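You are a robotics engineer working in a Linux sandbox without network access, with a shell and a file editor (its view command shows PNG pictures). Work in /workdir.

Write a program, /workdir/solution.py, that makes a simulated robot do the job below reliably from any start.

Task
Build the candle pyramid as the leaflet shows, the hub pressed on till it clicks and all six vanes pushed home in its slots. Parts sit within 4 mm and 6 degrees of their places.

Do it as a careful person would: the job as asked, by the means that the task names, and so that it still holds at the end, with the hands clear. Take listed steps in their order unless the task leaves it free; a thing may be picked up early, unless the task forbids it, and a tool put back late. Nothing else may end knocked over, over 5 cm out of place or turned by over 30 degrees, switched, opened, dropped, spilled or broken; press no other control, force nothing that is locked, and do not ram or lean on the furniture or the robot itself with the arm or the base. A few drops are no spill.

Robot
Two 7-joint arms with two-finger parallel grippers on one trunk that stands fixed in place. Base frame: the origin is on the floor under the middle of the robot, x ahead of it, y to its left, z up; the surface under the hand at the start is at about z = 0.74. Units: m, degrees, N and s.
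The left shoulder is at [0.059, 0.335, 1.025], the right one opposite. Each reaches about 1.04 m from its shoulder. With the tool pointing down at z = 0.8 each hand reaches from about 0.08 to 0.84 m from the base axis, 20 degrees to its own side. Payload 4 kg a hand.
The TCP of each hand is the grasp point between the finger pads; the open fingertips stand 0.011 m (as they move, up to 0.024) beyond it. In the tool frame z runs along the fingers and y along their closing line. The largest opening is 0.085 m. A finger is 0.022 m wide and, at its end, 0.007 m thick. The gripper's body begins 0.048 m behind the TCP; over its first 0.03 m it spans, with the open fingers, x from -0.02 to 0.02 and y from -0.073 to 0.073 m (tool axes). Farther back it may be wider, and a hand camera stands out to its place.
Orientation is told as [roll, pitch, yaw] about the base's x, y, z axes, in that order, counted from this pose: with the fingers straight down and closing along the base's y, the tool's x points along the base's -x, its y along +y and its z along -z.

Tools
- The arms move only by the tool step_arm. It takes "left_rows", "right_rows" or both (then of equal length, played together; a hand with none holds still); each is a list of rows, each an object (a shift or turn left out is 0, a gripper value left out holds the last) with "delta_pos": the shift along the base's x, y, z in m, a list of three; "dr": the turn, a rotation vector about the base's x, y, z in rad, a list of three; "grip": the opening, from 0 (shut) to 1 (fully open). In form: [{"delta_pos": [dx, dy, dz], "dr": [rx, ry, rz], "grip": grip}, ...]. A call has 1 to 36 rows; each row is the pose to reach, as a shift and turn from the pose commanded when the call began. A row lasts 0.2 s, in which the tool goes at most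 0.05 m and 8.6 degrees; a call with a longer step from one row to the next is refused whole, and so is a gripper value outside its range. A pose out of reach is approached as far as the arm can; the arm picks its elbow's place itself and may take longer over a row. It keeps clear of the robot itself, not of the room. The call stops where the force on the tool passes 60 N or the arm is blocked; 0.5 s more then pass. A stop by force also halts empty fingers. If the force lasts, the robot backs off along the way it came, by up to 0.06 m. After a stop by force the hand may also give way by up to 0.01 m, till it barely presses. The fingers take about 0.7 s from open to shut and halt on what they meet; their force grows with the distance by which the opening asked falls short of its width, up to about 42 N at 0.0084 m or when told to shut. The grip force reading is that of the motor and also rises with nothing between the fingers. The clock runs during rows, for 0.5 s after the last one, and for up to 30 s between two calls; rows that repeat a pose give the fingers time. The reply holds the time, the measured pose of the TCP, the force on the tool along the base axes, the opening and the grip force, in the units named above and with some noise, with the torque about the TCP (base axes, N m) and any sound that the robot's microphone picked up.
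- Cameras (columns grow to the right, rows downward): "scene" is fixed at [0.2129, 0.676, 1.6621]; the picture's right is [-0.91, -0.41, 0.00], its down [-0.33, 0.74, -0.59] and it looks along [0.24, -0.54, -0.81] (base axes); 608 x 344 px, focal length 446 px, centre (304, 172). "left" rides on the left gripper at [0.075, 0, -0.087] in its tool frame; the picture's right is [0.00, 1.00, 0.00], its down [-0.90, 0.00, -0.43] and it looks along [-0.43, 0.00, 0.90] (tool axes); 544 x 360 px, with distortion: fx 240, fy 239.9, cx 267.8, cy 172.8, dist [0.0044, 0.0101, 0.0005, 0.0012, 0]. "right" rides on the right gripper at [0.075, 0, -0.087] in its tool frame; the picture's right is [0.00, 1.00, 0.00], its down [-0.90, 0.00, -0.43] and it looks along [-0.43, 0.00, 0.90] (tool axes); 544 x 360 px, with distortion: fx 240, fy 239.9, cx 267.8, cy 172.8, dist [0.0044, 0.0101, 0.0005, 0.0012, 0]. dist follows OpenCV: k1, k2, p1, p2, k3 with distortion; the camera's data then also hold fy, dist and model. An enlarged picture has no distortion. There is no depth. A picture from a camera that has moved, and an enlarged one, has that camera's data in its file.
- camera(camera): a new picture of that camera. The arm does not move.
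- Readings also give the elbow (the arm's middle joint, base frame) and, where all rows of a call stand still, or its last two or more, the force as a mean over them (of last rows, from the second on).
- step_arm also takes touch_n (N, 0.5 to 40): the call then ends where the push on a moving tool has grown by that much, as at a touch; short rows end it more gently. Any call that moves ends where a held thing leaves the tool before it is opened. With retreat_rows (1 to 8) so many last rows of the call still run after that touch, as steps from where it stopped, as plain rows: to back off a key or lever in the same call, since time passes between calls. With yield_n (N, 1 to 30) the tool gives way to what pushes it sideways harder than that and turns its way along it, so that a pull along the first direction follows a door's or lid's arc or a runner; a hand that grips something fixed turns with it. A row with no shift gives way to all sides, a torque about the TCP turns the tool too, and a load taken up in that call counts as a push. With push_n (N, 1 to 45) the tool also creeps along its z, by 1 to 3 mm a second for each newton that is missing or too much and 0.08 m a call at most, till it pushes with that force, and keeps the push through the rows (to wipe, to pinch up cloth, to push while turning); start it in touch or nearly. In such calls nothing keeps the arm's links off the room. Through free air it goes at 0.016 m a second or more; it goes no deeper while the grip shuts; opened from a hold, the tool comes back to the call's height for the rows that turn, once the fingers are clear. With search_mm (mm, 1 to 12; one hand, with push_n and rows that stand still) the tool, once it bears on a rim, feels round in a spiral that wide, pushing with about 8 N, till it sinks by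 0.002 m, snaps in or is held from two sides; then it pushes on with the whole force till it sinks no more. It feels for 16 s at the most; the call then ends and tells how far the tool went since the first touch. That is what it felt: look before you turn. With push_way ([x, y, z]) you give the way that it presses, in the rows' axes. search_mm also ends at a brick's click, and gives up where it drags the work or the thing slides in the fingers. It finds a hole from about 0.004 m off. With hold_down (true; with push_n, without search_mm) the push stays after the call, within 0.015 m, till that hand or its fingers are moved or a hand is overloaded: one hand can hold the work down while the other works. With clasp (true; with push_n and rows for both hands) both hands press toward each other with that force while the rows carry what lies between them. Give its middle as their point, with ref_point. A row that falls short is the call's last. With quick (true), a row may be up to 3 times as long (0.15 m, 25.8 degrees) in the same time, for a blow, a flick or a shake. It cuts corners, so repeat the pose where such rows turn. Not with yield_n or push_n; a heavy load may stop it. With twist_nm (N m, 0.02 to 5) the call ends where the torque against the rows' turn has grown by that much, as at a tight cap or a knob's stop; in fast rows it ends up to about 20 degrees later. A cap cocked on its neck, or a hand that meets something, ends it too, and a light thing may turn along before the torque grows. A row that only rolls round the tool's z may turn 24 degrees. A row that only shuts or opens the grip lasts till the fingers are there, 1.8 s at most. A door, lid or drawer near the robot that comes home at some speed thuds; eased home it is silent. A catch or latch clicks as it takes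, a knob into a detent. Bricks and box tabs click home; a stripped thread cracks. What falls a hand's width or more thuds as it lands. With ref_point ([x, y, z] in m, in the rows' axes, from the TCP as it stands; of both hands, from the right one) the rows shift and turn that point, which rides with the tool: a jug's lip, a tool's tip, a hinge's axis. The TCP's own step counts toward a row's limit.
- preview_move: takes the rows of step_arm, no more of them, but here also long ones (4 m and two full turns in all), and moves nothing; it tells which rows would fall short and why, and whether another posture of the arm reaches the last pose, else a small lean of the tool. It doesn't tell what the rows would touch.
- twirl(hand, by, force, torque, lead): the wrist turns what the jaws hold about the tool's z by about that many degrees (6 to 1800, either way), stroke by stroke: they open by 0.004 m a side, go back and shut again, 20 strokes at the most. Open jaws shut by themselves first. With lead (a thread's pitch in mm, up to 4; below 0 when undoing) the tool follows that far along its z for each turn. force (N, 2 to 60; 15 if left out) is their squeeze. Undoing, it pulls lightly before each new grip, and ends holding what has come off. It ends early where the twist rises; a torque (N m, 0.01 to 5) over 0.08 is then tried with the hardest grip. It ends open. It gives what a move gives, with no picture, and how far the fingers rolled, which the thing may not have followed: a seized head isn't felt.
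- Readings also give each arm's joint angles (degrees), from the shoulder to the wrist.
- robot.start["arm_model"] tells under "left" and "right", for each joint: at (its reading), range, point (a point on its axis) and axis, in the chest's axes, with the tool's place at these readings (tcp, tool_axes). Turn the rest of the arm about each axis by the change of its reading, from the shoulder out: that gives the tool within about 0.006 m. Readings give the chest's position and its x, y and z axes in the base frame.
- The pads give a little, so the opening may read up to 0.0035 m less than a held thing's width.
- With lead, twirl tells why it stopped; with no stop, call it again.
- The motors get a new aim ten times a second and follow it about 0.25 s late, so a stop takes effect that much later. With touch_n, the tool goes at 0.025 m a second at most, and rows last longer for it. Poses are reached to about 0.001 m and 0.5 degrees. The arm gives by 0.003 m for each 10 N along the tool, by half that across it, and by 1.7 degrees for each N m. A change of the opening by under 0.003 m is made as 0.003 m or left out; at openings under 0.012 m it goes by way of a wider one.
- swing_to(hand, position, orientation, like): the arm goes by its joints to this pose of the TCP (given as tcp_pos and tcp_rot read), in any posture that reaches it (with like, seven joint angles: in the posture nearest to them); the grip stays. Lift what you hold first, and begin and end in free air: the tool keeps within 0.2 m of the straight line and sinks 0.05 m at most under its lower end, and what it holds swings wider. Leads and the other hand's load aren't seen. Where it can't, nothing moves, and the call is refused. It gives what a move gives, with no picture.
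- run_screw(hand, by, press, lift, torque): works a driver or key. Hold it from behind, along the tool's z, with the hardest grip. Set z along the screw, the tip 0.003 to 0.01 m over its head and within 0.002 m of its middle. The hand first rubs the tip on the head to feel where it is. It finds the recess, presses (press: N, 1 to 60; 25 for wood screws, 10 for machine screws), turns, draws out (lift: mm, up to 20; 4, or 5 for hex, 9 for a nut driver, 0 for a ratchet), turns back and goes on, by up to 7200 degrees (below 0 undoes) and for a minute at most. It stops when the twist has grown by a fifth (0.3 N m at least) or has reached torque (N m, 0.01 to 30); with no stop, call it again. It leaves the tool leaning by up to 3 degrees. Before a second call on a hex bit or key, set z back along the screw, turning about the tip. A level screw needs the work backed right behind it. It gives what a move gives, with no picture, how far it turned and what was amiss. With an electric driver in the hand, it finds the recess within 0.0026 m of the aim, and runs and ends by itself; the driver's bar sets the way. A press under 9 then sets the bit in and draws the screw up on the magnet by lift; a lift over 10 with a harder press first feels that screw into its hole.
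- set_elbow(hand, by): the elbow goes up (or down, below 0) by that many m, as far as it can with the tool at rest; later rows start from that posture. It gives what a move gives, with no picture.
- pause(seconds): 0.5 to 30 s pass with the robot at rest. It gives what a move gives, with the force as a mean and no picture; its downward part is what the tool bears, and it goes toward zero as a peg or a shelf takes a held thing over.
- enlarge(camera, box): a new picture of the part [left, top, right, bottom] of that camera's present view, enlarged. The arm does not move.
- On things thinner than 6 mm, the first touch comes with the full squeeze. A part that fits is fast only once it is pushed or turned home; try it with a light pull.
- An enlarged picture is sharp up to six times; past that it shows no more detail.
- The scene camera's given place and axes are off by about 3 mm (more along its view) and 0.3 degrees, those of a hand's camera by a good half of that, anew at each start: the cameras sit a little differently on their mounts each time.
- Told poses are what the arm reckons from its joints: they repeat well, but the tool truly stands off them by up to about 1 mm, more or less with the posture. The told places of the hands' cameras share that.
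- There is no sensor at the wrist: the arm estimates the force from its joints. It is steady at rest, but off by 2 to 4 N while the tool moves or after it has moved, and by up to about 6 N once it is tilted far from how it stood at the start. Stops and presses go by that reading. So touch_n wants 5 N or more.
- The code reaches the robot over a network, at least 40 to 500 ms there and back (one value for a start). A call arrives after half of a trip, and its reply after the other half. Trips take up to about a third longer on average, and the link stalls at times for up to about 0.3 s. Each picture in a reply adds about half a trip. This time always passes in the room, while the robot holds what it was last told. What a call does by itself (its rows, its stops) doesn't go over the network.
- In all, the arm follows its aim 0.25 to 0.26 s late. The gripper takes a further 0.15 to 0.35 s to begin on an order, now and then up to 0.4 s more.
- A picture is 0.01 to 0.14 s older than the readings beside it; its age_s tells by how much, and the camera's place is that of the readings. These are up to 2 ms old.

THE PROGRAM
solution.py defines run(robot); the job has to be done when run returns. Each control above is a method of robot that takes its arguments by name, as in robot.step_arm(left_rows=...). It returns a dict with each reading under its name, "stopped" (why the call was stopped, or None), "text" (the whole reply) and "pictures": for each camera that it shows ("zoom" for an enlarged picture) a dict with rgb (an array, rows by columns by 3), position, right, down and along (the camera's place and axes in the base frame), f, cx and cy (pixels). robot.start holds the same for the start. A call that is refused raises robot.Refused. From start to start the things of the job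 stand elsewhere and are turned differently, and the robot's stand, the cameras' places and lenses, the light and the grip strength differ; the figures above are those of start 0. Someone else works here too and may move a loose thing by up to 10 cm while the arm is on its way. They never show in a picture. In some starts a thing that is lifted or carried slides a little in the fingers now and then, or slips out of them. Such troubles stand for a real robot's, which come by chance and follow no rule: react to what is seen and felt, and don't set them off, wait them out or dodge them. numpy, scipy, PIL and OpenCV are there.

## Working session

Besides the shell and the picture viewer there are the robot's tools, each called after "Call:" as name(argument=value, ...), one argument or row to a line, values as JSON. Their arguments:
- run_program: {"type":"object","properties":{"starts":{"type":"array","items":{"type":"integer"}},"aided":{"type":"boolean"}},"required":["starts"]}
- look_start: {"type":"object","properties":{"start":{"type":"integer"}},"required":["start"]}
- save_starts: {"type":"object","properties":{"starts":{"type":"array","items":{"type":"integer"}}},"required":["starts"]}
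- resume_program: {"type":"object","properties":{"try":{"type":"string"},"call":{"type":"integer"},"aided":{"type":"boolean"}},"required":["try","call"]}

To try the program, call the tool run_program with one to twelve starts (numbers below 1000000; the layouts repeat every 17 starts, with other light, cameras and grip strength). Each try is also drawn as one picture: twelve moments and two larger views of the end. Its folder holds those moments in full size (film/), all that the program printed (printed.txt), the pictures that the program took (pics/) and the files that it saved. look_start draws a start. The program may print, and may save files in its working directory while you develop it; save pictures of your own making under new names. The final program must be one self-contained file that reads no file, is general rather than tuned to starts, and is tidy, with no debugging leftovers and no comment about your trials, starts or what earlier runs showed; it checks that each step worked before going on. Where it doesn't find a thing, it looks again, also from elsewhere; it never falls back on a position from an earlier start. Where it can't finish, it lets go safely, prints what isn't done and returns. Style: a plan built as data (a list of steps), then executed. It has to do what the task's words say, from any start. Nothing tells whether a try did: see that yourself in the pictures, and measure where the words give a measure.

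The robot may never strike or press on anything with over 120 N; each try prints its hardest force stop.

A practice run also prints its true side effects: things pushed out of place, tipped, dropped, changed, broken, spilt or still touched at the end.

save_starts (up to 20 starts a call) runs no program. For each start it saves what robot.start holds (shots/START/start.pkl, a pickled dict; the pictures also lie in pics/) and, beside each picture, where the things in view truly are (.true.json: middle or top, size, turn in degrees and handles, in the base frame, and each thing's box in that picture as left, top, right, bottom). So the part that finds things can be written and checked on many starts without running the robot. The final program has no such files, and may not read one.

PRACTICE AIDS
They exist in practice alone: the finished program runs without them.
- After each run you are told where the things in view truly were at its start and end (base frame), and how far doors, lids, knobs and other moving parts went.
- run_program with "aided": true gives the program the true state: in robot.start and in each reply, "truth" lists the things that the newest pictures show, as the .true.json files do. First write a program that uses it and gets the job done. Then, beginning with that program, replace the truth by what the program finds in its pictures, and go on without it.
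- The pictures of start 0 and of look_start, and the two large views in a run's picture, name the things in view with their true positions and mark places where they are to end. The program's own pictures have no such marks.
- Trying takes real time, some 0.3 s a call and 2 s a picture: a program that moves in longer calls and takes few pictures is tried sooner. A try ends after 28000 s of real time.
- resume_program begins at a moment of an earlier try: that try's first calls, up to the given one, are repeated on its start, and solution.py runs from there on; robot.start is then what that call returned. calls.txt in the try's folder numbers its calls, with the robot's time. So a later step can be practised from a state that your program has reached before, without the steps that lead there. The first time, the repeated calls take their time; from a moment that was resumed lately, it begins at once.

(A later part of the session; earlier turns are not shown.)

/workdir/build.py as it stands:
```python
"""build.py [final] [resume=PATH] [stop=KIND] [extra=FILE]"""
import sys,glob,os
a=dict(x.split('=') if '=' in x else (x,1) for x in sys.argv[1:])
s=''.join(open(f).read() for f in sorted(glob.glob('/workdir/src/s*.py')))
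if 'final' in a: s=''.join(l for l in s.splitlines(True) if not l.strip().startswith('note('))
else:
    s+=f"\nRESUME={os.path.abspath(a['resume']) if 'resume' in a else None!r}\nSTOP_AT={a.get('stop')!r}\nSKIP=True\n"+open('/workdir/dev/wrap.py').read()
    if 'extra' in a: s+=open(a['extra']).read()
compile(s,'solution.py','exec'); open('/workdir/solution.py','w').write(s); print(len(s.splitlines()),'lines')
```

```bash
cd /workdir && cat src/s5_arms.py
```

```text
# ---------------------------------------------------------------- the arms and their paths

PARK_JOINTS = np.array([-20.0, 15.0, 0.0, 65.0, 0.0, 100.0, 80.0])
# How far each joint may go in a route; beyond that the shoulder winds itself up, or the elbow locks.
TRAVEL = np.array([(-130, 130)] * 3 + [(15, 180)] + [(-180, 180)] * 3)
FAR = 0.04
TRUNK = Shape([block("trunk", (-300, 160), (-450, 450), (0, 910)), block("trunk", (-300, 60), (-450, 450), (910, 1400))]
              + [Lathe("trunk", [(900, 90), (1180, 90)], (60, y)) for y in (-333, 333)])


def hand_spheres(opening):
    """Spheres (x, y, z, radius) that fill the hand, its camera and the wrist. The fingers grow longer as they shut."""
    y, z = opening / 2 / MM, fingertip(max(opening - 0.014, 0)) / MM
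    knuckle = [np.interp(y, (0, 23, 43), values) for values in ((56, 62, 65), (-63, -72, -83))]
    half = [(x, y + 3.7, z - back, 3.7) for x in (-7.3, 0, 7.3) for back in (3.7, 11, 19, 27, 34)]
    half += [(x, y + 9.5, z - back, 4.6) for x in (-4, 4) for back in (11, 19, 27, 35)]
    for first, last, x, radius in (((y + 8, z - 45), (13, -62), 12, 8), ((y + 22, z - 46), knuckle, 6, 12)):
        half += [(side * x, *place, radius) for side in (-1, 1) for place in np.linspace(first, last, 3)]
    half += [(0, 46, -82, 15), (0, 18, -80, 27), (8, 9, -58, 13), (-8, 9, -58, 13), (58, 26, -148, 27)]
    middle = [(80, 0, -97, 27), (55, 0, -115, 21), (58, 0, -148, 27), (-42, 0, -92, 21), (-42, 0, -110, 21)]
    middle += [(0, 0, -back, np.interp(back, (170, 280), (42, 56))) for back in range(115, 320, 28)]
    return np.array(half + [(x, -y, z, r) for x, y, z, r in half] + middle) * MM


def load_spheres(shape, grip):
    """Points of a held thing as spheres in the tool's frame."""
    points = np.r_[shape.surface(max(0.006, shape.reach / 9))[0], shape.corners[::8]]
    return np.c_[carry(grip, points), np.full(len(points), MM)]


def placed(poses, spheres):
    """The spheres at each of the poses."""
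    centres = spheres[:, :3] @ poses[:, :3, :3].transpose(0, 2, 1) + poses[:, None, :3, 3]
    return np.concatenate([centres, np.broadcast_to(spheres[:, 3:], centres.shape[:2] + (1,))], axis=2)


def box_gaps(low, high, corners):
    """The distances of boxes from the box round the corners."""
    outside = np.maximum(corners.min(axis=0) - high, low - corners.max(axis=0)).clip(0)
    return np.sqrt(np.einsum("...k,...k", outside, outside))


def gaps(spheres, things):
    """For each set of spheres the least gap to the table, the walls and the things, up to FAR."""
    centres, radii = spheres[..., :3], spheres[..., 3]
    low, high = (centres - radii[..., None]).min(axis=1), (centres + radii[..., None]).max(axis=1)
    gap = np.min([low[:, 2] - TABLE, 0.92 - high[:, 0], 0.76 - high[:, 1], 0.76 + low[:, 1]], axis=0).clip(None, FAR)
    for thing in things:
        corners = thing.corners()
        sets = np.flatnonzero(box_gaps(low, high, corners) < gap.clip(1e-6))
        if not len(sets):
            continue
        owner, member = np.nonzero(box_gaps(centres[sets], centres[sets], corners) - radii[sets] < gap[sets, None].clip(0))
        owner = sets[owner]
        local, radius = carry(inverse(thing.pose), centres[owner, member]), radii[owner, member]
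        for solid in thing.shape.solids if len(owner) else ():
            bound = box_gaps(local, local, solid.corners)
            close = bound - radius < gap[owner]
            if close.any():
                distance = np.maximum(solid.distance(local[close]), np.where(bound[close] > 0, bound[close], -1))
                np.minimum.at(gap, owner[close], distance - radius[close])
    return gap


def swing_and_twist(pose):
    """A tool's orientation as a lean from straight down and a turn about itself."""
    swing = unit(np.cross(-UP, pose[:3, 2])) * np.radians(angle(-UP, pose[:3, 2]))
    return swing, heading((spin(-swing) @ pose @ FINGERS_DOWN)[:3, 0])


def path(start, goal, vias=(), winding=0, stride=0.04):
    """Poses from the start to the goal, two for each row. A via is a point and the share of the turn done there."""
    (swing, twist), (last_swing, last_twist) = swing_and_twist(start), swing_and_twist(goal)
    lean, roll = last_swing - swing, wrapped(last_twist - twist) + 360 * winding
    stations, steps = [np.r_[start[:3, 3], 0], *vias, np.r_[goal[:3, 3], 1]], []
    for a, b in zip(stations, stations[1:]):
        turning = (abs(roll) + np.degrees(length(lean))) * (b[3] - a[3])
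        rows = int(np.ceil(max(length(b[:3] - a[:3]) / stride, turning / (200 * stride), 1e-6)))
        steps += [np.linspace(a, b, 2 * rows + 1)[1:], [b, b]]
    steps = np.concatenate(steps[:-1])
    poses = spins(swing + steps[:, 3:] * lean) @ spins(np.radians(twist + steps[:, 3:] * roll) * UP) @ FINGERS_DOWN
    poses[:, :3, 3] = steps[:, :3]
    return poses


class Arm:
    """One arm: its kinematics, its latest readings, and what it holds at which pose in the tool's frame."""

    def __init__(self, start, side):
        model, chest = start["arm_model"][side], shift(*start["chest position"])
        chest[:3, :3] = Rotation.from_matrix(np.transpose(start["chest axes"])).as_matrix()
        tool = shift(*model["tcp"])
        tool[:3, :3] = Rotation.from_matrix(np.transpose(model["tool_axes"])).as_matrix()
        self.side, self.sign, self.tool = side, 1 if side == "left" else -1, chest @ tool
        self.zero, self.limits = np.radians(model["at"]), np.radians(np.clip(model["range"], *np.hsplit(TRAVEL, 2)))
        self.points, self.axes = carry(chest, model["point"]), unit(model["axis"]) @ chest[:3, :3].T
        self.twists = np.zeros((7, 4, 4))
        self.twists[:, :3, :3] = np.cross(np.eye(3), self.axes[:, None])
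        self.twists[:, :3, 3] = np.cross(self.points, self.axes)
        self.park = self.posture(np.radians(PARK_JOINTS))[0]
        self.held, self.grip, self.width, self.camera_error = None, np.eye(4), 0.0, np.eye(4)
        self.read(start)
        self.parked = self.body_at(self.park, np.radians(PARK_JOINTS))
        self.lens = start["pictures"][side]
        self.mount = inverse(self.pose) @ camera_pose(self.lens)

    def read(self, reply):
        rotation = Rotation.from_euler("xyz", reply[self.side + "_tcp_rot"], degrees=True).as_rotvec()
        self.pose = moved(FINGERS_DOWN, reply[self.side + "_tcp_pos"], rotation)
        self.joints = np.radians(reply[self.side + "_joint angles"])
        self.opening = float(np.clip(reply[self.side + "_gripper_width"], 0, WIDEST))
        self.force = np.array(reply[self.side + "_ft_force"])
        if self.held:
            self.held.pose = self.pose @ self.grip

    def posture(self, joints):
        """The tool's pose, and a point and the direction of each joint's axis."""
        change = (joints - self.zero)[:, None, None]
        links = np.eye(4) + np.sin(change) * self.twists + (1 - np.cos(change)) * (self.twists @ self.twists)
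        for k in range(1, 7):
            links[k] = links[k - 1] @ links[k]
        points = (links[:, :3, :3] @ self.points[..., None])[..., 0] + links[:, :3, 3]
        return links[6] @ self.tool, points, (links[:, :3, :3] @ self.axes[..., None])[..., 0]

    def follow(self, joints, poses):
        """The last joint angles and the links' spheres along a path, or None where the arm cannot follow it."""
        tool, points, axes = self.posture(joints)
        low, high = np.minimum(self.limits[:, 0] + 0.09, joints), np.maximum(self.limits[:, 1] - 0.09, joints)
        track = []
        for pose in poses:
            turning = pose[:3, :3] @ tool[:3, :3].T
            error = np.concatenate([pose[:3, 3] - tool[:3, 3], (turning - turning.T)[[2, 0, 1], [1, 2, 0]] / 2])
            lever = tool[:3, 3] - points
            slopes = np.hstack([axes[:, [1, 2, 0]] * lever[:, [2, 0, 1]] - axes[:, [2, 0, 1]] * lever[:, [1, 2, 0]], axes])
            joints = joints + slopes @ np.linalg.solve(slopes.T @ slopes + 1e-5 * np.eye(6), error)
            tool, points, axes = self.posture(joints)
            if (joints < low - 0.01).any() or (joints > high + 0.01).any() or length(pose[:3, 3] - tool[:3, 3]) > 0.01:
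                return None
            track.append(points)
        return joints, self.link_spheres(np.array(track))

    @staticmethod
    def link_spheres(points):
        """Generous spheres round the upper arm and the forearm, for each set of joint points."""
        centres = np.concatenate([np.linspace(points[:, 2], points[:, 3], 4, axis=1),
                                  np.linspace(points[:, 3], points[:, 5], 6, axis=1)], axis=1)
        return np.concatenate([centres, np.full(centres.shape[:2] + (1,), 0.065)], axis=2)

    def outline(self, opening=None):
        """The spheres of the hand and of what it holds, in the tool's frame."""
        hand = hand_spheres(self.opening if opening is None else opening)
        return np.r_[hand, load_spheres(self.held.shape, self.grip)] if self.held else hand

    def body_at(self, pose, joints):
        """The spheres of the whole arm."""
        links = self.link_spheres(self.posture(joints)[1][None])
        return np.concatenate([placed(pose[None], self.outline()), links], axis=1)[0]

    def body(self):
        return self.body_at(self.pose, self.joints)

    def strain(self, poses):
        """How awkward tool poses are for this arm with its elbow up: 0 is easy, above 3 hardly possible."""
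        shoulder, elbow, wrist = self.points[[1, 3, 5]]
        upper, fore, along = length(elbow - shoulder), length(wrist - elbow), poses[:, :3, 2]
        wrists = poses[:, :3, 3] - along * length(self.tool[:3, 3] - wrist)
        out, reach = unit(wrists - shoulder), np.linalg.norm(wrists - shoulder, axis=1, keepdims=True)
        cosine = np.clip((upper ** 2 + reach ** 2 - fore ** 2) / (2 * upper * reach), -1, 1)
        elbows = shoulder + upper * (cosine * out + np.sqrt(1 - cosine ** 2) * unit(UP - out * out[:, 2:]))
        forearm = unit(wrists - elbows)
        bend = np.degrees(np.arccos(np.clip(np.sum(forearm * along, axis=1), -1, 1)))
        roll = np.degrees(np.arctan2(np.sum(forearm * poses[:, :3, 1], axis=1), np.sum(forearm * poses[:, :3, 0], axis=1)))
        return (np.maximum((reach[:, 0] - 0.5) / 0.2, (0.5 - reach[:, 0]) / 0.22) ** 6
                + np.maximum((bend - 65) / 42, (65 - bend) / 54) ** 6 + np.exp(-((180 - np.abs(roll)) / 20) ** 2) * 3
                + (np.maximum(0.1 - self.sign * wrists[:, 1], 0) / 0.3) ** 2 + 0.5 * (1 + along[:, 2]))


class Route:
    """A path that an arm can follow, in shorter rows where it is tight, the joint angles at its end, and its cost."""

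    def __init__(self, poses, gap, joints, cost):
        self.rows = [pose for k, pose in enumerate(poses) if k % 2 or gap[max(k - 2, 0):k + 3].min() < 0.018] + [poses[-1]]
        self.joints, self.cost = joints, cost


def between_bodies(spheres, body):
    """For each set of spheres the least gap to another body of spheres, up to twice FAR."""
    gap = np.full(len(spheres), 2 * FAR)
    reach = np.r_[body[:, :3] - body[:, 3:], body[:, :3] + body[:, 3:]]
    owner, member = np.nonzero(box_gaps(spheres[..., :3], spheres[..., :3], reach) - spheres[..., 3] < 2 * FAR)
    near = spheres[owner, member]
    np.minimum.at(gap, owner, (cdist(body[:, :3], near[:, :3]) - body[:, 3:]).min(axis=0) - near[:, 3])
    return gap


def way_clear(pose, room):
    """The point nearby that best takes the tool out of a tight place."""
    shifts = np.array([(0, 0, 0), -0.05 * pose[:3, 2]] + [(x, y, 0.01) for x, y in ring(0.04, 12)])
    gap = room(np.array([moved(pose, by * share) for by in shifts for share in (0.2, 0.5, 1)])).reshape(-1, 3)
    worth = np.where(gap.min(axis=1) > gap[0, 0] - MM, gap[:, 2].clip(None, 0.03), -1)
    return pose[:3, 3] + shifts[worth.argmax()] * (worth.max() > worth[0] + 0.006)


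def clearance(outline, things, other):
    """A function that gives the room round a hand at each of some poses."""
    things, other = [*things, Thing("trunk", np.eye(4), TRUNK)], other[other[:, 3] > 0.004]
    chosen = (outline[:, 3] > 0.01) | (np.arange(len(outline)) % 2 == 0)

    def room(poses):
        spheres = placed(poses, outline)
        return np.minimum(gaps(spheres, things), between_bodies(spheres[:, chosen], other) - 0.008)

    return room


def find_route(arm, start, joints, goal, outline, things, other):
    """The best of some paths that keep the arm and its load off the things and off the other arm's body."""
    room, other = clearance(outline, things, other), other[other[:, 3] > 0.004]
    ends, rng, ways = room(np.array([start, goal])), np.random.default_rng(0), [[]]
    least = np.maximum(ends - 0.003, np.minimum(ends - 0.0005, 0.001))
    a, b = way_clear(start, room), way_clear(goal, room)
    leave = [np.r_[a, 0]] * (length(a - start[:3, 3]) > 0)
    arrive = [np.r_[b, 1]] * (length(b - goal[:3, 3]) > 0)
    for level in np.arange(max(a[2], b[2]), max(a[2], b[2], 1.2) + 0.05, 0.045):
        first, last = np.r_[a[:2], level, 0], np.r_[b[:2], level, 1]
        inner = np.r_[0.38, (a[1] + b[1]) / 2 + 0.08 * arm.sign, level, 0.5]
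        for middle in ([], [inner], [inner * [1, 1, 1, 0], inner * [1, 1, 1, 2]]):
            ways.append([*leave, first, *middle, last, *arrive])
    detours = []
    for _ in range(30):
        first, last = np.r_[a + UP * rng.uniform(0, 0.22), 0], np.r_[b + UP * rng.uniform(0, 0.22), 1]
        inner = np.r_[rng.uniform(0.3, 0.7), (a[1] + b[1]) / 2 + rng.normal(0, 0.15), rng.uniform(0.9, 1.2), rng.random()]
        detours.append([*leave, first, inner, last, *arrive])
    roll = wrapped(swing_and_twist(goal)[1] - swing_and_twist(start)[1])
    for choice in (ways, detours):
        paths = [path(start, goal, vias, winding) for winding in (0, -np.sign(roll)) for vias in choice]
        best, failures = None, 0
        for poses in sorted(paths, key=len):
            if failures > 14 or (best and best.cost < 0.01 * len(poses)):
                break
            steps = np.diff(poses[:, :3], axis=0, prepend=start[None, :3]) * [0.1, 0.1, 0.1, 1]
            gone = np.cumsum(np.linalg.norm(steps, axis=(1, 2)))
            needed = np.minimum(least[0] + 0.04 * gone, least[1] + 0.04 * (gone[-1] - gone)).clip(None, 0.012)
            gap = room(poses)
            cost = 0.01 * len(poses) + 0.06 * np.sum((1 - gap / FAR) ** 2)
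            if (gap < needed).any() or (best and cost >= best.cost):
                continue
            followed = arm.follow(joints, poses)
            if followed and gaps(followed[1], things).min() > 0.005 and between_bodies(followed[1], other).min() > 0.01:
                best = Route(poses, gap, followed[0], cost)
            else:
                failures += 1
        if best:
            return best
    return None
```

```bash
cd /workdir && cat src/s6_cell.py
```

```text
# ---------------------------------------------------------------- moving and looking

# Places of the left camera for a look over the whole table (x, y, z, yaw, lean); the right one mirrors them.
SURVEY = [(0.48, 0.55, 1.22, 90, 25), (0.48, 0.2, 1.22, 90, 25), (0.54, 0.25, 1.2, 30, 5), (0.33, 0.22, 1.22, 0, 5)]
# Yaw and lean of the looks at the base from which the cameras' errors on their mounts are found.
CALIBRATION = [(0, 0), (90, 35), (120, 0), (240, 0)]
FURNITURE = ("leaflet", "post tray", "vane tray", "base")
SEEN, WELL_SEEN = 0.3, 0.5


def leaning(yaw, lean):
    """The tool's orientation at that yaw, with the fingers leant toward the camera's side."""
    return turn("z", yaw) @ FINGERS_DOWN @ turn("y", lean)


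def backed(pose, distance):
    """The tool drawn back along its fingers."""
    return pose @ shift(0, 0, -distance)


def overhead(arm, x, y, z, yaw, lean):
    """The tool's pose for a place of the left camera, or for its mirror image."""
    pose = leaning(arm.sign * yaw, lean)
    return moved(pose, [x, arm.sign * y, z] - (pose @ arm.mount)[:3, 3])


class Cell:
    """The two arms, and the things on the table as far as they have been seen."""

    def __init__(self, robot):
        self.robot = robot
        self.arms = [Arm(robot.start, side) for side in ("left", "right")]
        self.things, self.decoys, self.room, self.heard = [], [], None, ""
        self.rng, self.overviews, self.failures, self.surveyed = np.random.default_rng(1), 0, 0, False

    def call(self, name, **arguments):
        try:
            reply = getattr(self.robot, name)(**arguments)
        except self.robot.Refused as refusal:
            raise Trouble(f"{name} was refused: {refusal}") from None
        for arm in self.arms:
            if arm.side + "_tcp_pos" in reply:
                arm.read(reply)
        self.heard += str(reply.get("heard", ""))
        return reply

    def other(self, arm):
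        return self.arms[arm is self.arms[0]]

    def first(self, kind):
        for thing in self.things:
            if thing.kind == kind:
                return thing
        raise Trouble(f"the {kind} is missing")

    def without(self, *things):
        return [thing for thing in self.things if thing not in things]

    def relocate(self, thing, pose):
        """Moves a thing in the model, with all that it carries."""
        change, thing.pose = pose @ inverse(thing.pose), pose
        for arm in self.arms:
            if arm.held is thing:
                arm.grip = inverse(arm.pose) @ pose
        for rider in self.things:
            if rider.host is thing:
                self.relocate(rider, change @ rider.pose)

    # ---- moving

    def step(self, moves, **options):
        """One call of rows, given as poses for each arm that moves."""
        rows = {arm.side + "_rows": [dict(zip(("delta_pos", "dr"), np.array(between(arm.pose, pose)).tolist()))
                                     for pose in poses] for arm, poses in moves.items()}
        return self.call("step_arm", **rows, **options)

    def play(self, arm, route):
        """Follows a route through free air."""
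        for first in range(0, len(route.rows), 21):
            chunk = route.rows[first:first + 21]
            stop = self.step({arm: chunk})["stopped"]
            by, rotation = between(arm.pose, chunk[-1])
            if stop or length(by) > 0.008 or length(rotation) > 0.06:
                raise Trouble(f"the {arm.side} hand did not get through: {stop}")

    def slide(self, arm, goal, stride=0.015, **options):
        """Goes straight to a pose nearby, and tells whether something stopped the hand."""
        return bool(self.step({arm: [*path(arm.pose, goal, stride=stride)[1::2], goal]}, **options)["stopped"])

    def steer(self, arm, goal, **options):
        """Goes to a pose nearby more closely than one move does, and tells whether nothing stopped the hand."""
        return not any(length((arm.pose - goal)[:3, 3]) > 0.00035 and self.slide(arm, goal, **options) for _ in range(4))

    def route(self, arm, *goals):
        """The route to the first of the goals to which there is one."""
        outline, things, other = arm.outline(), self.without(arm.held), self.other(arm).body()
        return next(filter(None, (find_route(arm, arm.pose, arm.joints, goal, outline, things, other) for goal in goals)), None)

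    def travel(self, arm, goal):
        route = self.route(arm, goal)
        if not route:
            raise Trouble(f"the {arm.side} hand finds no free way")
        self.play(arm, route)

    def set_fingers(self, arm, opening):
        self.call("step_arm", **{arm.side + "_rows": [{"grip": float(min(opening / WIDEST, 1))}]})

    def park(self, arm):
        """Takes the hand out of the way, and the arm back to a posture that leaves all joints room."""
        stuck = False
        for _ in range(10):
            to_go = (arm.park - arm.pose)[:3, 3]
            if length(to_go) < 0.01:
                break
            route, stuck = not stuck and self.route(arm, arm.park, moved(arm.pose, to_go)), False
            if route:
                try:
                    self.play(arm, route)
                except Trouble:
                    stuck = True
            elif self.can_swing(arm):
                break
            else:
                self.edge_out(arm)
        else:
            raise Trouble(f"the {arm.side} hand finds no way out")
        if length(to_go) >= 0.01:
            self.swing_home(arm)
        elif np.abs(np.degrees(arm.joints) - PARK_JOINTS).max() > 25:
            with contextlib.suppress(Trouble):
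                self.swing_home(arm)

    def can_swing(self, arm):
        """Whether the arm stays well clear of the things if its joints go straight to their places of rest."""
        postures = np.linspace(arm.joints, np.radians(PARK_JOINTS), 25)
        bodies = np.array([arm.body_at(arm.posture(joints)[0], joints) for joints in postures])
        return arm.pose[2, 3] > 1.05 and gaps(bodies, self.without(arm.held)).min() > 0.03

    def edge_out(self, arm):
        """A short move, up and homeward if that can be, for a hand that has no route."""
        room, best = clearance(arm.outline(), self.without(arm.held), self.other(arm).body()), (-np.inf, None)
        for _ in range(80):
            size = self.rng.choice([0.3, 1])
            goal = moved(arm.pose, self.rng.normal(0.04 * UP, 0.04) * size, self.rng.normal(0, 0.15, 3) * size)
            poses = np.array([arm.pose, *path(arm.pose, goal, stride=0.015)])
            gap, followed = room(poses), arm.follow(arm.joints, poses[1:])
            worth = (goal[2, 3] - length((goal - arm.park)[:3, 3]) / 2 + 3 * gap[-1] + 50 * min(gap.min() - min(gap[0], 0.012), 0)
                     + 0.15 * bool(followed and gaps(followed[1], self.things).min() > 0))
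            best = max(best, (worth, goal), key=lambda option: option[0])
        self.slide(arm, best[1], touch_n=12)

    def swing_home(self, arm):
        angles = Rotation.from_matrix((arm.park @ FINGERS_DOWN)[:3, :3]).as_euler("xyz", degrees=True)
        self.call("swing_to", hand=arm.side, position=arm.park[:3, 3].tolist(), orientation=angles.tolist(),
                  like=PARK_JOINTS.tolist())

    # ---- looking

    def look(self, arm, points=None):
        """A picture of the hand's camera, enlarged round the points."""
        size = np.array(arm.lens["rgb"].shape[1::-1])
        low, high = np.zeros(2), size
        if points is not None:
            local = carry(inverse(arm.pose @ arm.mount), points)
            pixels = np.clip([arm.lens["cx"], arm.lens["cy"]] + arm.lens["f"] * local[:, :2] / local[:, 2:].clip(0.02), 0, size)
            span = size * np.clip(np.max((np.ptp(pixels, axis=0) + 24) / size), 1 / 6, 1)
            low = np.clip((pixels.min(axis=0) + pixels.max(axis=0) - span) / 2, 0, size - span)
            high = low + span
        reply = self.call("enlarge", camera=arm.side, box=[int(round(edge)) for edge in (*low, *high)])
        hands = [Thing("hand", hand.pose, hand_shape(hand.opening)) for hand in self.arms]
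        return View(reply["pictures"]["zoom"], arm.side, arm.camera_error, hands)

    def look_from(self, arm, poses, points=None):
        """A list with one view, from the first of the poses to which there is a route, or from as near as the hand gets."""
        route = self.route(arm, *poses)
        if not route:
            return []
        with contextlib.suppress(Trouble):
            self.play(arm, route)
        return [self.look(arm, points)]

    def aimed(self, arm, target, distance, yaw, lean):
        """The tool's pose from which the camera sees the target clear of the fingers."""
        camera = leaning(yaw, lean) @ arm.mount
        return moved(leaning(yaw, lean), target - distance * unit(camera[:3, 2] - 0.3 * camera[:3, 1]) - camera[:3, 3])

    def peer(self, arm, thing, margin, earlier):
        """The earlier views of a thing and a close one from another side, if the camera can get there."""
        middle, partner = thing.middle(), self.other(arm)
        distances = np.array([0.17, 0.24, 0.32]) + thing.shape.reach
        poses = np.array([self.aimed(arm, middle, *setting)
                          for setting in itertools.product(distances, range(0, 360, 30), (-25, -5, 45, 70))])
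        eyes, spheres = (poses @ arm.mount)[:, :3, 3], placed(poses, arm.outline())
        costs = arm.strain(poses) + 5 * np.linalg.norm(eyes - middle, axis=1)
        costs += [length(between(arm.pose, pose)[1]) / 3 for pose in poses] + self.rng.uniform(0, min(self.failures, 2), len(poses))
        costs += 100 * (np.minimum(gaps(spheres, self.things), between_bodies(spheres, partner.body())) < 0.025)
        for view in earlier:
            costs += 8 * (unit(eyes - middle) @ unit(view.camera[:3, 3] - middle) - 0.75).clip(0) / 0.25
        spots = carry(thing.pose, thing.shape.surface(thing.shape.reach / 3)[0])
        screens = self.without(thing) + [Thing("hand", partner.pose, hand_shape(partner.opening))]
        order = sorted(np.argsort(costs)[:40], key=lambda k: costs[k] + 4 * hidden(spots, eyes[k], screens).mean())
        around = np.concatenate([thing.corners() + offset for offset in np.r_[np.eye(3), -np.eye(3)] * margin])
        return [*earlier, *self.look_from(arm, poses[order[:12]], around)]

    def look_round(self, thing, margin, earlier=()):
        """The earlier views of a thing and two more, by the nearest hand that is free."""
        arm = min((arm for arm in self.arms if not arm.held), key=lambda arm: length(arm.points[1] - thing.middle()))
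        self.park(self.other(arm))
        views = self.peer(arm, thing, margin, self.peer(arm, thing, margin, earlier))
        if not views:
            raise Trouble(f"no camera gets near the {thing.kind}")
        return views

    def overview(self):
        """Wide views of the whole table by each hand that is free, from other places each time."""
        views, scatter = [], min(self.overviews, 2) / 2 * np.array([0.07, 0.08, 0.02, 25, 8])
        self.overviews += 1
        for arm in self.arms:
            self.park(arm)
        for arm in self.arms:
            if not arm.held:
                self.set_fingers(arm, WIDEST)
                for place in SURVEY:
                    places = [place + scatter * share * self.rng.uniform(-1, 1, 5) for share in (1, 1, 0.5, 0)]
                    views += self.look_from(arm, [overhead(arm, *place) for place in places])
                self.park(arm)
        return views

    def measure(self, thing, views, loose, reach=0.005, or_else=(), firm=None):
        """Fits a thing anew, from other poses as well if it fits poorly, and tells whether it was there.

        A fit within the firm freedom, if one is given, is preferred unless it is clearly worse.
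        """
        others = self.without(thing)
        best = fit(thing.shape, thing.pose, views, loose, others, reach)
        for pose in or_else if best.quality < WELL_SEEN else ():
            match = fit(thing.shape, pose, views, loose, others, reach)
            best = match if match.quality > best.quality + 0.05 else best
        if firm is not None:
            match = fit(thing.shape, thing.pose, views, firm, others, 0.004)
            best = match if match.quality > max(best.quality * 0.8, SEEN) else best
        if best.quality >= SEEN:
            self.relocate(thing, best.pose)
        return best.quality >= SEEN

    def locate(self, thing, views):
        """Finds a thing in wide views, and takes what it carries along in the model."""
        riders = [rider for rider in self.things if rider.host is thing or (rider.built and thing.kind == "base")]
        load = [(rider.shape, inverse(thing.pose) @ rider.pose) for rider in riders if not rider.built]
        known = self.without(thing, *riders)
        guesses = search(thing.kind, views, self.room, known + self.decoys, load, 0.3 if thing.kind in FURNITURE else 0.15)
        if not guesses:
            self.decoys = []
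            raise Trouble(f"no {thing.kind} is to be seen")
        if thing.kind in FURNITURE:
            fits = [fit(thing.shape, pose, views, freedom([4, 4, 0.5], [0.1, 0.1, 2], pose), known, 0.012)
                    for pose in (thing.pose, *guesses[:6])]
            guesses = [max(fits, key=lambda match: match.quality + 0.03 * (match is fits[0])).pose]
        if thing.kind == "base":
            guesses = sorted((guesses[0] @ turn("z", yaw) for yaw in range(0, 360, 90)),
                             key=lambda pose: angle(pose[:3, 0], thing.pose[:3, 0]))
        self.relocate(thing, guesses[0])
        thing.sure = thing.kind in FURNITURE

    def spot(self, kind, views):
        """Adds a thing of a kind that the views show and that is not known yet, with what is kept on it."""
        thing = Thing(kind, np.eye(4))
        self.things += [Thing(name, pose, host=thing) for name, pose in KEPT.get(kind, ())]
        self.locate(thing, views)
        self.things.append(thing)

    def inspect(self, thing):
        """Finds out from close by how a loose thing lies. One that is not there is struck from the model."""
        views, others = [], self.without(thing)
        for _ in range(2):
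            views = self.look_round(thing, 0.025, views)
            guesses = search(thing.kind, views, self.room, others)
            match = identify(thing.kind, guesses[:1] + [thing.pose] + guesses[1:], views, others)
            if not guesses or match.quality >= WELL_SEEN:
                break
            thing.pose = match.pose
        if match.quality < (SEEN if guesses else WELL_SEEN):
            self.things.remove(thing)
            self.decoys = self.decoys[-2:] + [thing]
            raise Trouble(f"the {thing.kind} is not where it seemed to be")
        if length(match.pose[:3, 3] - thing.pose[:3, 3]) > 0.01:
            thing.host = None
        thing.pose, thing.sure = match.pose, True

    def calibrate(self, views):
        """Finds each camera's error on its mount from looks at the base, and corrects the views for it."""
        base, looks = self.first("base"), {}
        for arm in self.arms:
            looks[arm.side] = []
            for yaw, lean in CALIBRATION:
                poses = [self.aimed(arm, base.middle(), distance, arm.sign * (yaw + off), lean)
                         for distance, off in ((0.38, 0), (0.33, 0), (0.33, 25), (0.33, -25))]
                looks[arm.side] += self.look_from(arm, poses, base.corners())
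            self.park(arm)
        base.pose, errors = mounting_errors(base.pose, looks)
        for arm in self.arms:
            arm.camera_error = errors[arm.side]
        for view in views:
            view.camera = view.told @ errors[view.side]

    def survey(self):
        """Finds all that is on the table."""
        for arm in self.arms:
            self.slide(arm, moved(arm.pose, UP * max(1.08 - arm.pose[2, 3], 0)), stride=0.04)
            self.swing_home(arm)
        views, self.things = self.overview(), []
        self.room = Room(views)
        for kind in (*FURNITURE, "hub", "turntable", "tree", "skep"):
            self.spot(kind, views)
        self.calibrate(views)
        for thing in self.things:
            if thing.kind in KEPT:
                self.measure(thing, views, freedom([2, 2, 0.5], [0.1, 0.1, 1], thing.pose))
        self.room.overhang, self.surveyed = 0.06, True
```

```bash
cd /workdir && cat dev/fake.py dev/rt.py dev/st.py dev/drop.py; ls runs | tail -20
```

```text
"""offline planner test (vision is stubbed): fake.py SEED.. (random layouts; s<SEED> adds strays) or STATE.pkl"""
import sys,glob,os,pickle
os.environ['OMP_NUM_THREADS']=os.environ['OPENBLAS_NUM_THREADS']='1'
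src=''.join(open(f).read() for f in sorted(glob.glob('/workdir/src/s*.py')))+"\nRESUME=None\nSTOP_AT=None\nSKIP=True\n"+open('/workdir/dev/wrap.py').read()
exec(compile(src,'/tmp/fake_src.py','exec')); open('/tmp/fake_src.py','w').write(src)
class Fake:
    class Refused(Exception): pass
    def __init__(s,st):
        s.start=st['start']; s.r=dict(st['reading']); s.arms={h:Arm(s.start,h) for h in('left','right')}; s.t=0; s.b=None
        for a in s.arms.values(): a.read(s.r)
    def reply(s,stop=None):
        for h,a in s.arms.items():
            s.r[h+'_tcp_pos']=a.pose[:3,3].round(4).tolist(); s.r[h+'_tcp_rot']=Rotation.from_matrix((a.pose@FINGERS_DOWN)[:3,:3]).as_euler('xyz',degrees=True).round(2).tolist()
            s.r[h+'_joint angles']=np.degrees(a.joints).tolist(); s.r[h+'_gripper_width']=a.opening
        return dict(s.r,stopped=stop,text='',time=s.t,heard='snap')
    def step_arm(s,touch_n=None,**k):
        stop=None
        for h,a in s.arms.items():
            rows=k.get(h+'_rows')
            if not rows: continue
            assert len(rows)<=36,len(rows)
            P=[moved(a.pose,np.array(r.get('delta_pos',[0,0,0.])),r.get('dr',[0,0,0])) for r in rows]
            for p,q in zip([a.pose]+P,P):
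                by,ro=between(p,q); assert length(by)<=0.05 and length(ro)<=np.radians(8.6),(by,ro)
            s.t+=0.2*len(rows)+0.7
            if 'grip' in rows[0]:
                g=rows[0]['grip']; m=s.b.arms[h=='right']; a.opening=g*WIDEST if g else m.width if m.held else s.b.closing
            fine=[x for p,q in zip([a.pose]+P,P) for x in (blend(p,q,.5),q)]
            a.limits=a.limits+[-.06,.06]; f=a.follow(a.joints,fine); a.limits=a.limits-[-.06,.06]
            if f is None: stop='cannot follow'; note('TROUBLE (fake) cannot follow',h,'in',' < '.join(x.name for x in traceback.extract_stack()[-5::-1])[:70])
            else:
                a.joints,a.pose=f[0],P[-1]
                o=s.arms['left' if h=='right' else 'right']
                if len(k)==1 or touch_n:
                    g=between_bodies(placed(np.array(fine),hand_spheres(a.opening)),o.body()).min()
                    if g<0.001: note('TROUBLE (fake) hands %.0f mm'%(g*1000),'in',' < '.join(x.name for x in traceback.extract_stack()[-5::-1])[:70])
        return s.reply(stop)
    def swing_to(s,hand,position,orientation,like):
        a=s.arms[hand]; a.joints=np.radians(like); a.pose=a.posture(a.joints)[0]; s.t+=2; return s.reply()
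def blend(p,q,t): by,ro=between(p,q); return moved(p,by*t,ro*t)
class V: n=0
def fake_look(self,arm,points=None):
    v=V(); v.camera=arm.pose@arm.mount; _S['views']+=1; return v
Cell.look=fake_look
def fit(shape,pose,*a,**k): return Match(pose,0.9,200,np.eye(6))
def fit_turned(kind,pose,*a,**k): return Match(pose,0.9,200,np.eye(6))
def identify(kind,guesses,*a,**k): return Match(guesses[0],0.9,200,np.eye(6))
def search(*a,**k): return []
Cell.locate=lambda self,thing,views: setattr(thing,'sure',True)
Builder.bear_down=lambda *a: None
_g=Builder.grasp
def _grasp2(self,arm,part,grasp):
    self.closing=grasp.width; r=_g(self,arm,part,grasp); self.closing=0.018; return r
Builder.grasp=_grasp2
def lying(kind,rng,box,things):
    for _ in range(300):
        pose=turn('y',rng.choice(RESTS[kind]))@turn('z',rng.uniform(0,360))
        pose=turn('z',rng.uniform(0,360))@(turn('x',rng.choice([0,180])) if kind=='vane' else pose)
        pose=standing(moved(pose,np.r_[rng.uniform(*box),1]-carry(pose,SHAPES[kind].middle)),SHAPES[kind],TABLE+0.0005)
        sph=load_spheres(SHAPES[kind],pose); sph[:,2]+=0.002
        if gaps(sph[None],things)[0]>0.0002: return pose
def layout(seed,strays,real=False):
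    rng=np.random.default_rng(seed); U=rng.uniform
    if real: T=[Thing(k,p) for kk in FURNITURE for k,p,h in pickle.load(open(f'/workdir/dev/lay/lay{seed%100}.pkl','rb')) if k==kk]
    while not real:
        T=[Thing('leaflet',upright(U(.65,.75),U(-.13,.09),TABLE,U(-8,8))),Thing('post tray',upright(U(.38,.52),U(.22,.38),TABLE,U(-105,-78))),
           Thing('vane tray',upright(U(.45,.6),U(-.45,-.27),TABLE,U(-115,-70))),Thing('base',upright(U(.36,.56),U(-.12,.07),TABLE,U(0,360)))]
        def sp(t): s=load_spheres(t.shape,t.pose); s[:,2]=s[:,2].clip(TABLE+0.009); return s
        ok=all(cdist(sp(a)[:,:2],sp(b)[:,:2]).min()>0.02 for a,b in itertools.combinations(T,2)) and all(sp(t)[:,0].min()>0.22 for t in T)
        if ok: break
    for tray in T[1:3]: T+=[Thing(k,tray.pose@p,host=tray) for k,p in KEPT[tray.kind]]
    for k,box in (('turntable',([.4,.3],[.7,.55])),('tree',([.25,0],[.7,.55])),('skep',([.25,0],[.7,.55])),('hub',([.25,-.3],[.62,.05]))):
        while True:
            p=lying(k,rng,box,T)
            if k!='turntable' or p[2,2]>0.7: break
        T.append(Thing(k,p))
    for k in strays:
        t=next(t for t in T if t.kind==k); T.remove(t); T.append(Thing(k,lying(k,rng,([.25,-.5],[.7,.5]),T)))
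    return T
def trial(name):
    base=sorted(glob.glob('/workdir/runs/020_start2/state_*.pkl'),key=lambda f:int(f.split('_')[-1][:-4]))[0]
    st=pickle.load(open(os.path.join('/workdir',name) if name.endswith('pkl') else base,'rb'))
    d='/workdir/runs/fake_start'+''.join(c for c in name if c.isalnum())[-7:]; os.makedirs(d,exist_ok=True); os.chdir(d)
    for f in glob.glob('*'): os.remove(f)
    _S.update(start=st['start'],last=st['reading'],calls=0,views=0); f=Fake(st); b=Builder(f); f.b=b; b.closing=0.018; _restore(b,st); t0=time.time()
    if not name.endswith('pkl'):
        seed=int(name.lstrip('sL')); b.things=layout(seed,[['post','candle','vane','cross'][seed%4]] if name[0]=='s' else [],'L' in name)
        for t in b.things: t.sure=t.kind not in ('hub','turntable','tree','skep')
    try: b.work(); b.finish()
    except Exception: return name+' CRASH '+traceback.format_exc()[-500:]
    L=open('log.txt').read().splitlines(); step=''; tr=collections.Counter()
    for l in L:
        if '= STEP' in l: step=l.split()[-1]
        if 'TROUBLE' in l: tr[step+': '+l.split('TROUBLE ')[1].replace(' | in',':')[:75]]+=1
    return f'{name[-22:]} {"FAIL" if b.to_do() else "ok"} sim {f.t:.0f}s cpu {time.time()-t0:.0f}s grasps {sum("GRASP" in l for l in L)}'+''.join(f'\n    {n}x {k}' for k,n in tr.items())
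if __name__=='__main__':
    import multiprocessing as mp
    with mp.Pool(2,maxtasksperchild=1) as pool:
        for r in pool.imap(trial,sys.argv[1:]): print(r,flush=True)
"""explain(arm,start,joints,goal,outline,things,other): why no route"""
from st import *
import inspect as _i, textwrap
_s=textwrap.dedent(_i.getsource(find_route)).replace('def find_route','def explain')
_s=_s.replace("            if (gap < needed).any() or","            if (gap < needed).any(): k=np.argmax(needed-gap); R['gap@%s'%('start' if k<len(gap)/3 else 'end' if k>2*len(gap)/3 else 'mid')]+=1\n            if (gap < needed).any() or")
_s=_s.replace("                failures += 1","                failures += 1; R[whynot(arm,joints,poses) if not followed else 'links' if gaps(followed[1], things).min()<=0.005 else 'other']+=1")
_s=_s.replace("    room, other = clearance","    R=collections.Counter()\n    room, other = clearance").replace("    return None","    return dict(R),'ends',ends.round(4)").replace("            return best","            return 'OK',np.degrees(best.joints).round(),round(best.cost,2)")
exec(_s)
def whynot(arm,joints,poses):
    for k,p in enumerate(poses):
        f=arm.follow(joints,[p])
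        if not f:
            m=np.minimum(joints-arm.limits[:,0],arm.limits[:,1]-joints); return 'q%d@%s'%(m.argmin()+1 if m.min()<0.35 else 0,'start' if k<len(poses)/3 else 'end' if k>2*len(poses)/3 else 'mid')
        joints=f[0]
    return 'q?'
"""helpers: load a saved state into a Builder without a robot; top view drawing"""
import sys,glob,os,pickle
_src=''.join(open(f).read() for f in sorted(glob.glob('/workdir/src/s*.py')))+"\nRESUME=None\nSTOP_AT=None\nSKIP=True\n"+open('/workdir/dev/wrap.py').read()
open('/tmp/st_src.py','w').write(_src); exec(compile(_src,'/tmp/st_src.py','exec'))
from meas import save
VERB=[0]
def note(*a):
    if VERB[0]: print(*a)
class _R:
    class Refused(Exception): pass
def state(run,n=None,pat=None):
    d='/workdir/runs/'+run
    if pat:
        import re
        l=[l for l in open(d+'/log.txt') if pat in l][0]; n=min(k for k in (int(f.split('_')[-1][:-4]) for f in glob.glob(d+'/state_*.pkl')) if k>=int(re.match(r'\[(\d+)',l)[1]))
    st=pickle.load(open(f'{d}/state_{n}.pkl','rb')); r=_R(); r.start=st['start']; b=Builder(r); _restore(b,st); return b
PAL=dict(wood=(120,80,50),brass=(200,170,60),beech=(220,180,120),fir=(30,110,70),steel=(200,200,210),leaf=(70,170,40),bark=(80,40,20),straw=(230,200,90),wax=(250,210,60),red=(200,40,40),maple=(240,210,170),veneer=(250,240,210),paper=(250,250,250))
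def top(b,spheres=None,box=(0.15,0.95,-0.72,0.72),res=0.002,label=''):
    im=np.full((int((box[1]-box[0])/res),int((box[3]-box[2])/res),3),(125,145,105),np.uint8)
    px=lambda p:np.c_[(box[3]-p[:,1])/res,(box[1]-p[:,0])/res]
    S=[(carry(t.pose,s.corners),s.colour) for t in b.things for s in t.shape.solids]
    for c,col in sorted(S,key=lambda x:x[0][:,2].max()): cv2.fillConvexPoly(im,cv2.convexHull(np.rint(px(c)).astype(np.int32)),PAL.get(col,(0,0,0)))
    if spheres is not None:
        for s in spheres: cv2.circle(im,tuple(np.rint(px(s[None])[0]).astype(int)),int(s[3]/res),(0,0,255),1)
    cv2.putText(im,label,(4,16),0,0.55,(0,0,0),2); return im

# ---- dev hook: lets a carried part fall, once per chosen stage
DROPS = {('vane', 6), ('vane', 4), ('vane', 2)}
_play = Cell.play; _dropped = set(); _drng = None
def _dropping_play(self, arm, route):
    global _drng
    if _drng is None: _drng = np.random.default_rng(int(abs(self.first('base').pose[0, 3]) * 1e6))
    key = arm.held and (arm.held.kind, len(self.to_do()))
    if key in DROPS and key not in _dropped:
        _dropped.add(key); n = int(len(route.rows) * _drng.uniform(0, 0.6))
        for first in range(0, n, 21): self.step({arm: route.rows[first:min(n, first + 21)]})
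        note('DROP', arm.side, show(arm.held.pose)); self.set_fingers(arm, arm.opening + 0.02)
        raise Trouble('dropped by the hook')
    return _play(self, arm, route)
Cell.play = _dropping_play
fake_starts41
fake_starts42
fake_starts43
fake_starts44
fake_starts45
fake_starts46
fake_starts47
fake_starts48
fake_starts49
fake_starts50
fake_starts51
fake_starts61
fake_starts62
fake_starts63
fake_starts65
fake_starts66
fake_starts70
fake_starts73
fake_starts74
fake_starts78
```

```bash
cd /workdir && python3 build.py && grep -n -E "STEP|TROUBLE|GRASP" runs/fake_starts70/log.txt | tail -40 | cut -c1-170; ls runs/fake_starts70 | tail -30 | tr '\n' ' '
```

```text
2468 lines
102:[82 192s c10] ===== STEP post
103:[82 192s c11] GRASP left post [510.73 242.56 741.  ] tilt 0.0@0 yaw -92.6 lean 0 vs axis 0 cost 1.2 room 18
119:[95 217s c11] ===== STEP post
120:[95 217s c13] GRASP left post [516.6  370.42 741.  ] tilt 0.0@0 yaw -92.6 lean 0 vs axis 0 cost 0.3 room 18
137:[109 243s c13] ===== STEP post
138:[109 243s c13] GRASP left post [513.66 306.49 741.  ] tilt 0.0@0 yaw -92.6 lean 0 vs axis 0 cost 0.7 room 18
154:[122 269s c14] ===== STEP cross
156:[123 273s c14] GRASP right cross [ 481.13 -449.48  750.  ] tilt 0.0@0 yaw -79.7 lean 0 vs axis 0 cost 0.0 room 18
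174:[138 300s c14] ===== STEP candle
175:[138 300s c18] GRASP right candle [425.82 246.45 740.  ] tilt 0.0@0 yaw -92.6 lean 24 vs axis 24 cost 0.6 room 18
192:[152 326s c18] ===== STEP candle
194:[153 330s c19] GRASP left candle [434.62 438.25 740.  ] tilt 0.0@0 yaw -92.6 lean 12 vs axis 12 cost 0.3 room 18
210:[166 354s c19] ===== STEP candle
212:[167 358s c21] GRASP right candle [428.75 310.39 740.  ] tilt 0.0@0 yaw -92.6 lean 24 vs axis 24 cost 0.6 room 18
229:[181 387s c21] ===== STEP candle
231:[182 392s c23] GRASP left candle [431.69 374.32 740.  ] tilt 0.0@0 yaw -92.6 lean 12 vs axis 12 cost 0.7 room 18
247:[195 418s c23] ===== STEP hub
254:[201 442s c24] GRASP left hub [421.82  39.11 771.17] tilt 90.0@-109 yaw -18.6 lean 1 vs axis 90 cost 2.0 room 18
273:[217 481s c25] ===== STEP vane
274:[217 481s c30] GRASP left vane [ 278.57 -338.44  742.25] tilt 180.0@7 yaw 96.9 lean 0 vs axis 180 cost 0.5 room 18
287:[229 515s c31] GRASP right vane [587.12  73.37 921.61] tilt 100.5@-88 yaw -58.2 lean 45 vs axis 90 cost 0.8 room 18
310:[251 556s c32] TROUBLE there is no free way for the vane | in go_to_seat < bring < slot_in < carry_out < work < trial < wo
317:[256 565s c32] ===== STEP vane
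328:[266 579s c32] TROUBLE there is no free way for the vane | in go_to_seat < bring < slot_in < carry_out < work < trial < wo
335:[271 588s c32] ===== STEP vane
342:[277 598s c32] TROUBLE there is no free way for the vane | in go_to_seat < bring < slot_in < carry_out < work < trial < wo
349:[282 606s c32] ===== STEP vane
356:[288 616s c33] TROUBLE there is no free way for the vane | in go_to_seat < bring < slot_in < carry_out < work < trial < wo
363:[293 625s c33] ===== STEP vane
370:[299 635s c33] TROUBLE there is no free way for the vane | in go_to_seat < bring < slot_in < carry_out < work < trial < wo
377:[304 643s c33] ===== STEP vane
384:[310 653s c33] TROUBLE there is no free way for the vane | in go_to_seat < bring < slot_in < carry_out < work < trial < wo
391:[315 662s c33] ===== STEP vane
398:[321 672s c34] TROUBLE there is no free way for the vane | in go_to_seat < bring < slot_in < carry_out < work < trial < wo
405:[326 680s c34] ===== STEP vane
412:[332 690s c34] TROUBLE there is no free way for the vane | in go_to_seat < bring < slot_in < carry_out < work < trial < wo
419:[337 699s c34] ===== STEP vane
426:[343 709s c34] TROUBLE there is no free way for the vane | in go_to_seat < bring < slot_in < carry_out < work < trial < wo
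433:[348 717s c34] ===== STEP vane
440:[354 727s c35] TROUBLE there is no free way for the vane | in go_to_seat < bring < slot_in < carry_out < work < trial < wo
state_138.pkl state_152.pkl state_166.pkl state_181.pkl state_195.pkl state_20.pkl state_217.pkl state_253.pkl state_256.pkl state_268.pkl state_271.pkl state_279.pkl state_282.pkl state_290.pkl state_293.pkl state_301.pkl state_304.pkl state_312.pkl state_315.pkl state_323.pkl state_326.pkl state_334.pkl state_337.pkl state_345.pkl state_348.pkl state_356.pkl state_48.pkl state_68.pkl state_82.pkl state_95.pkl 
```

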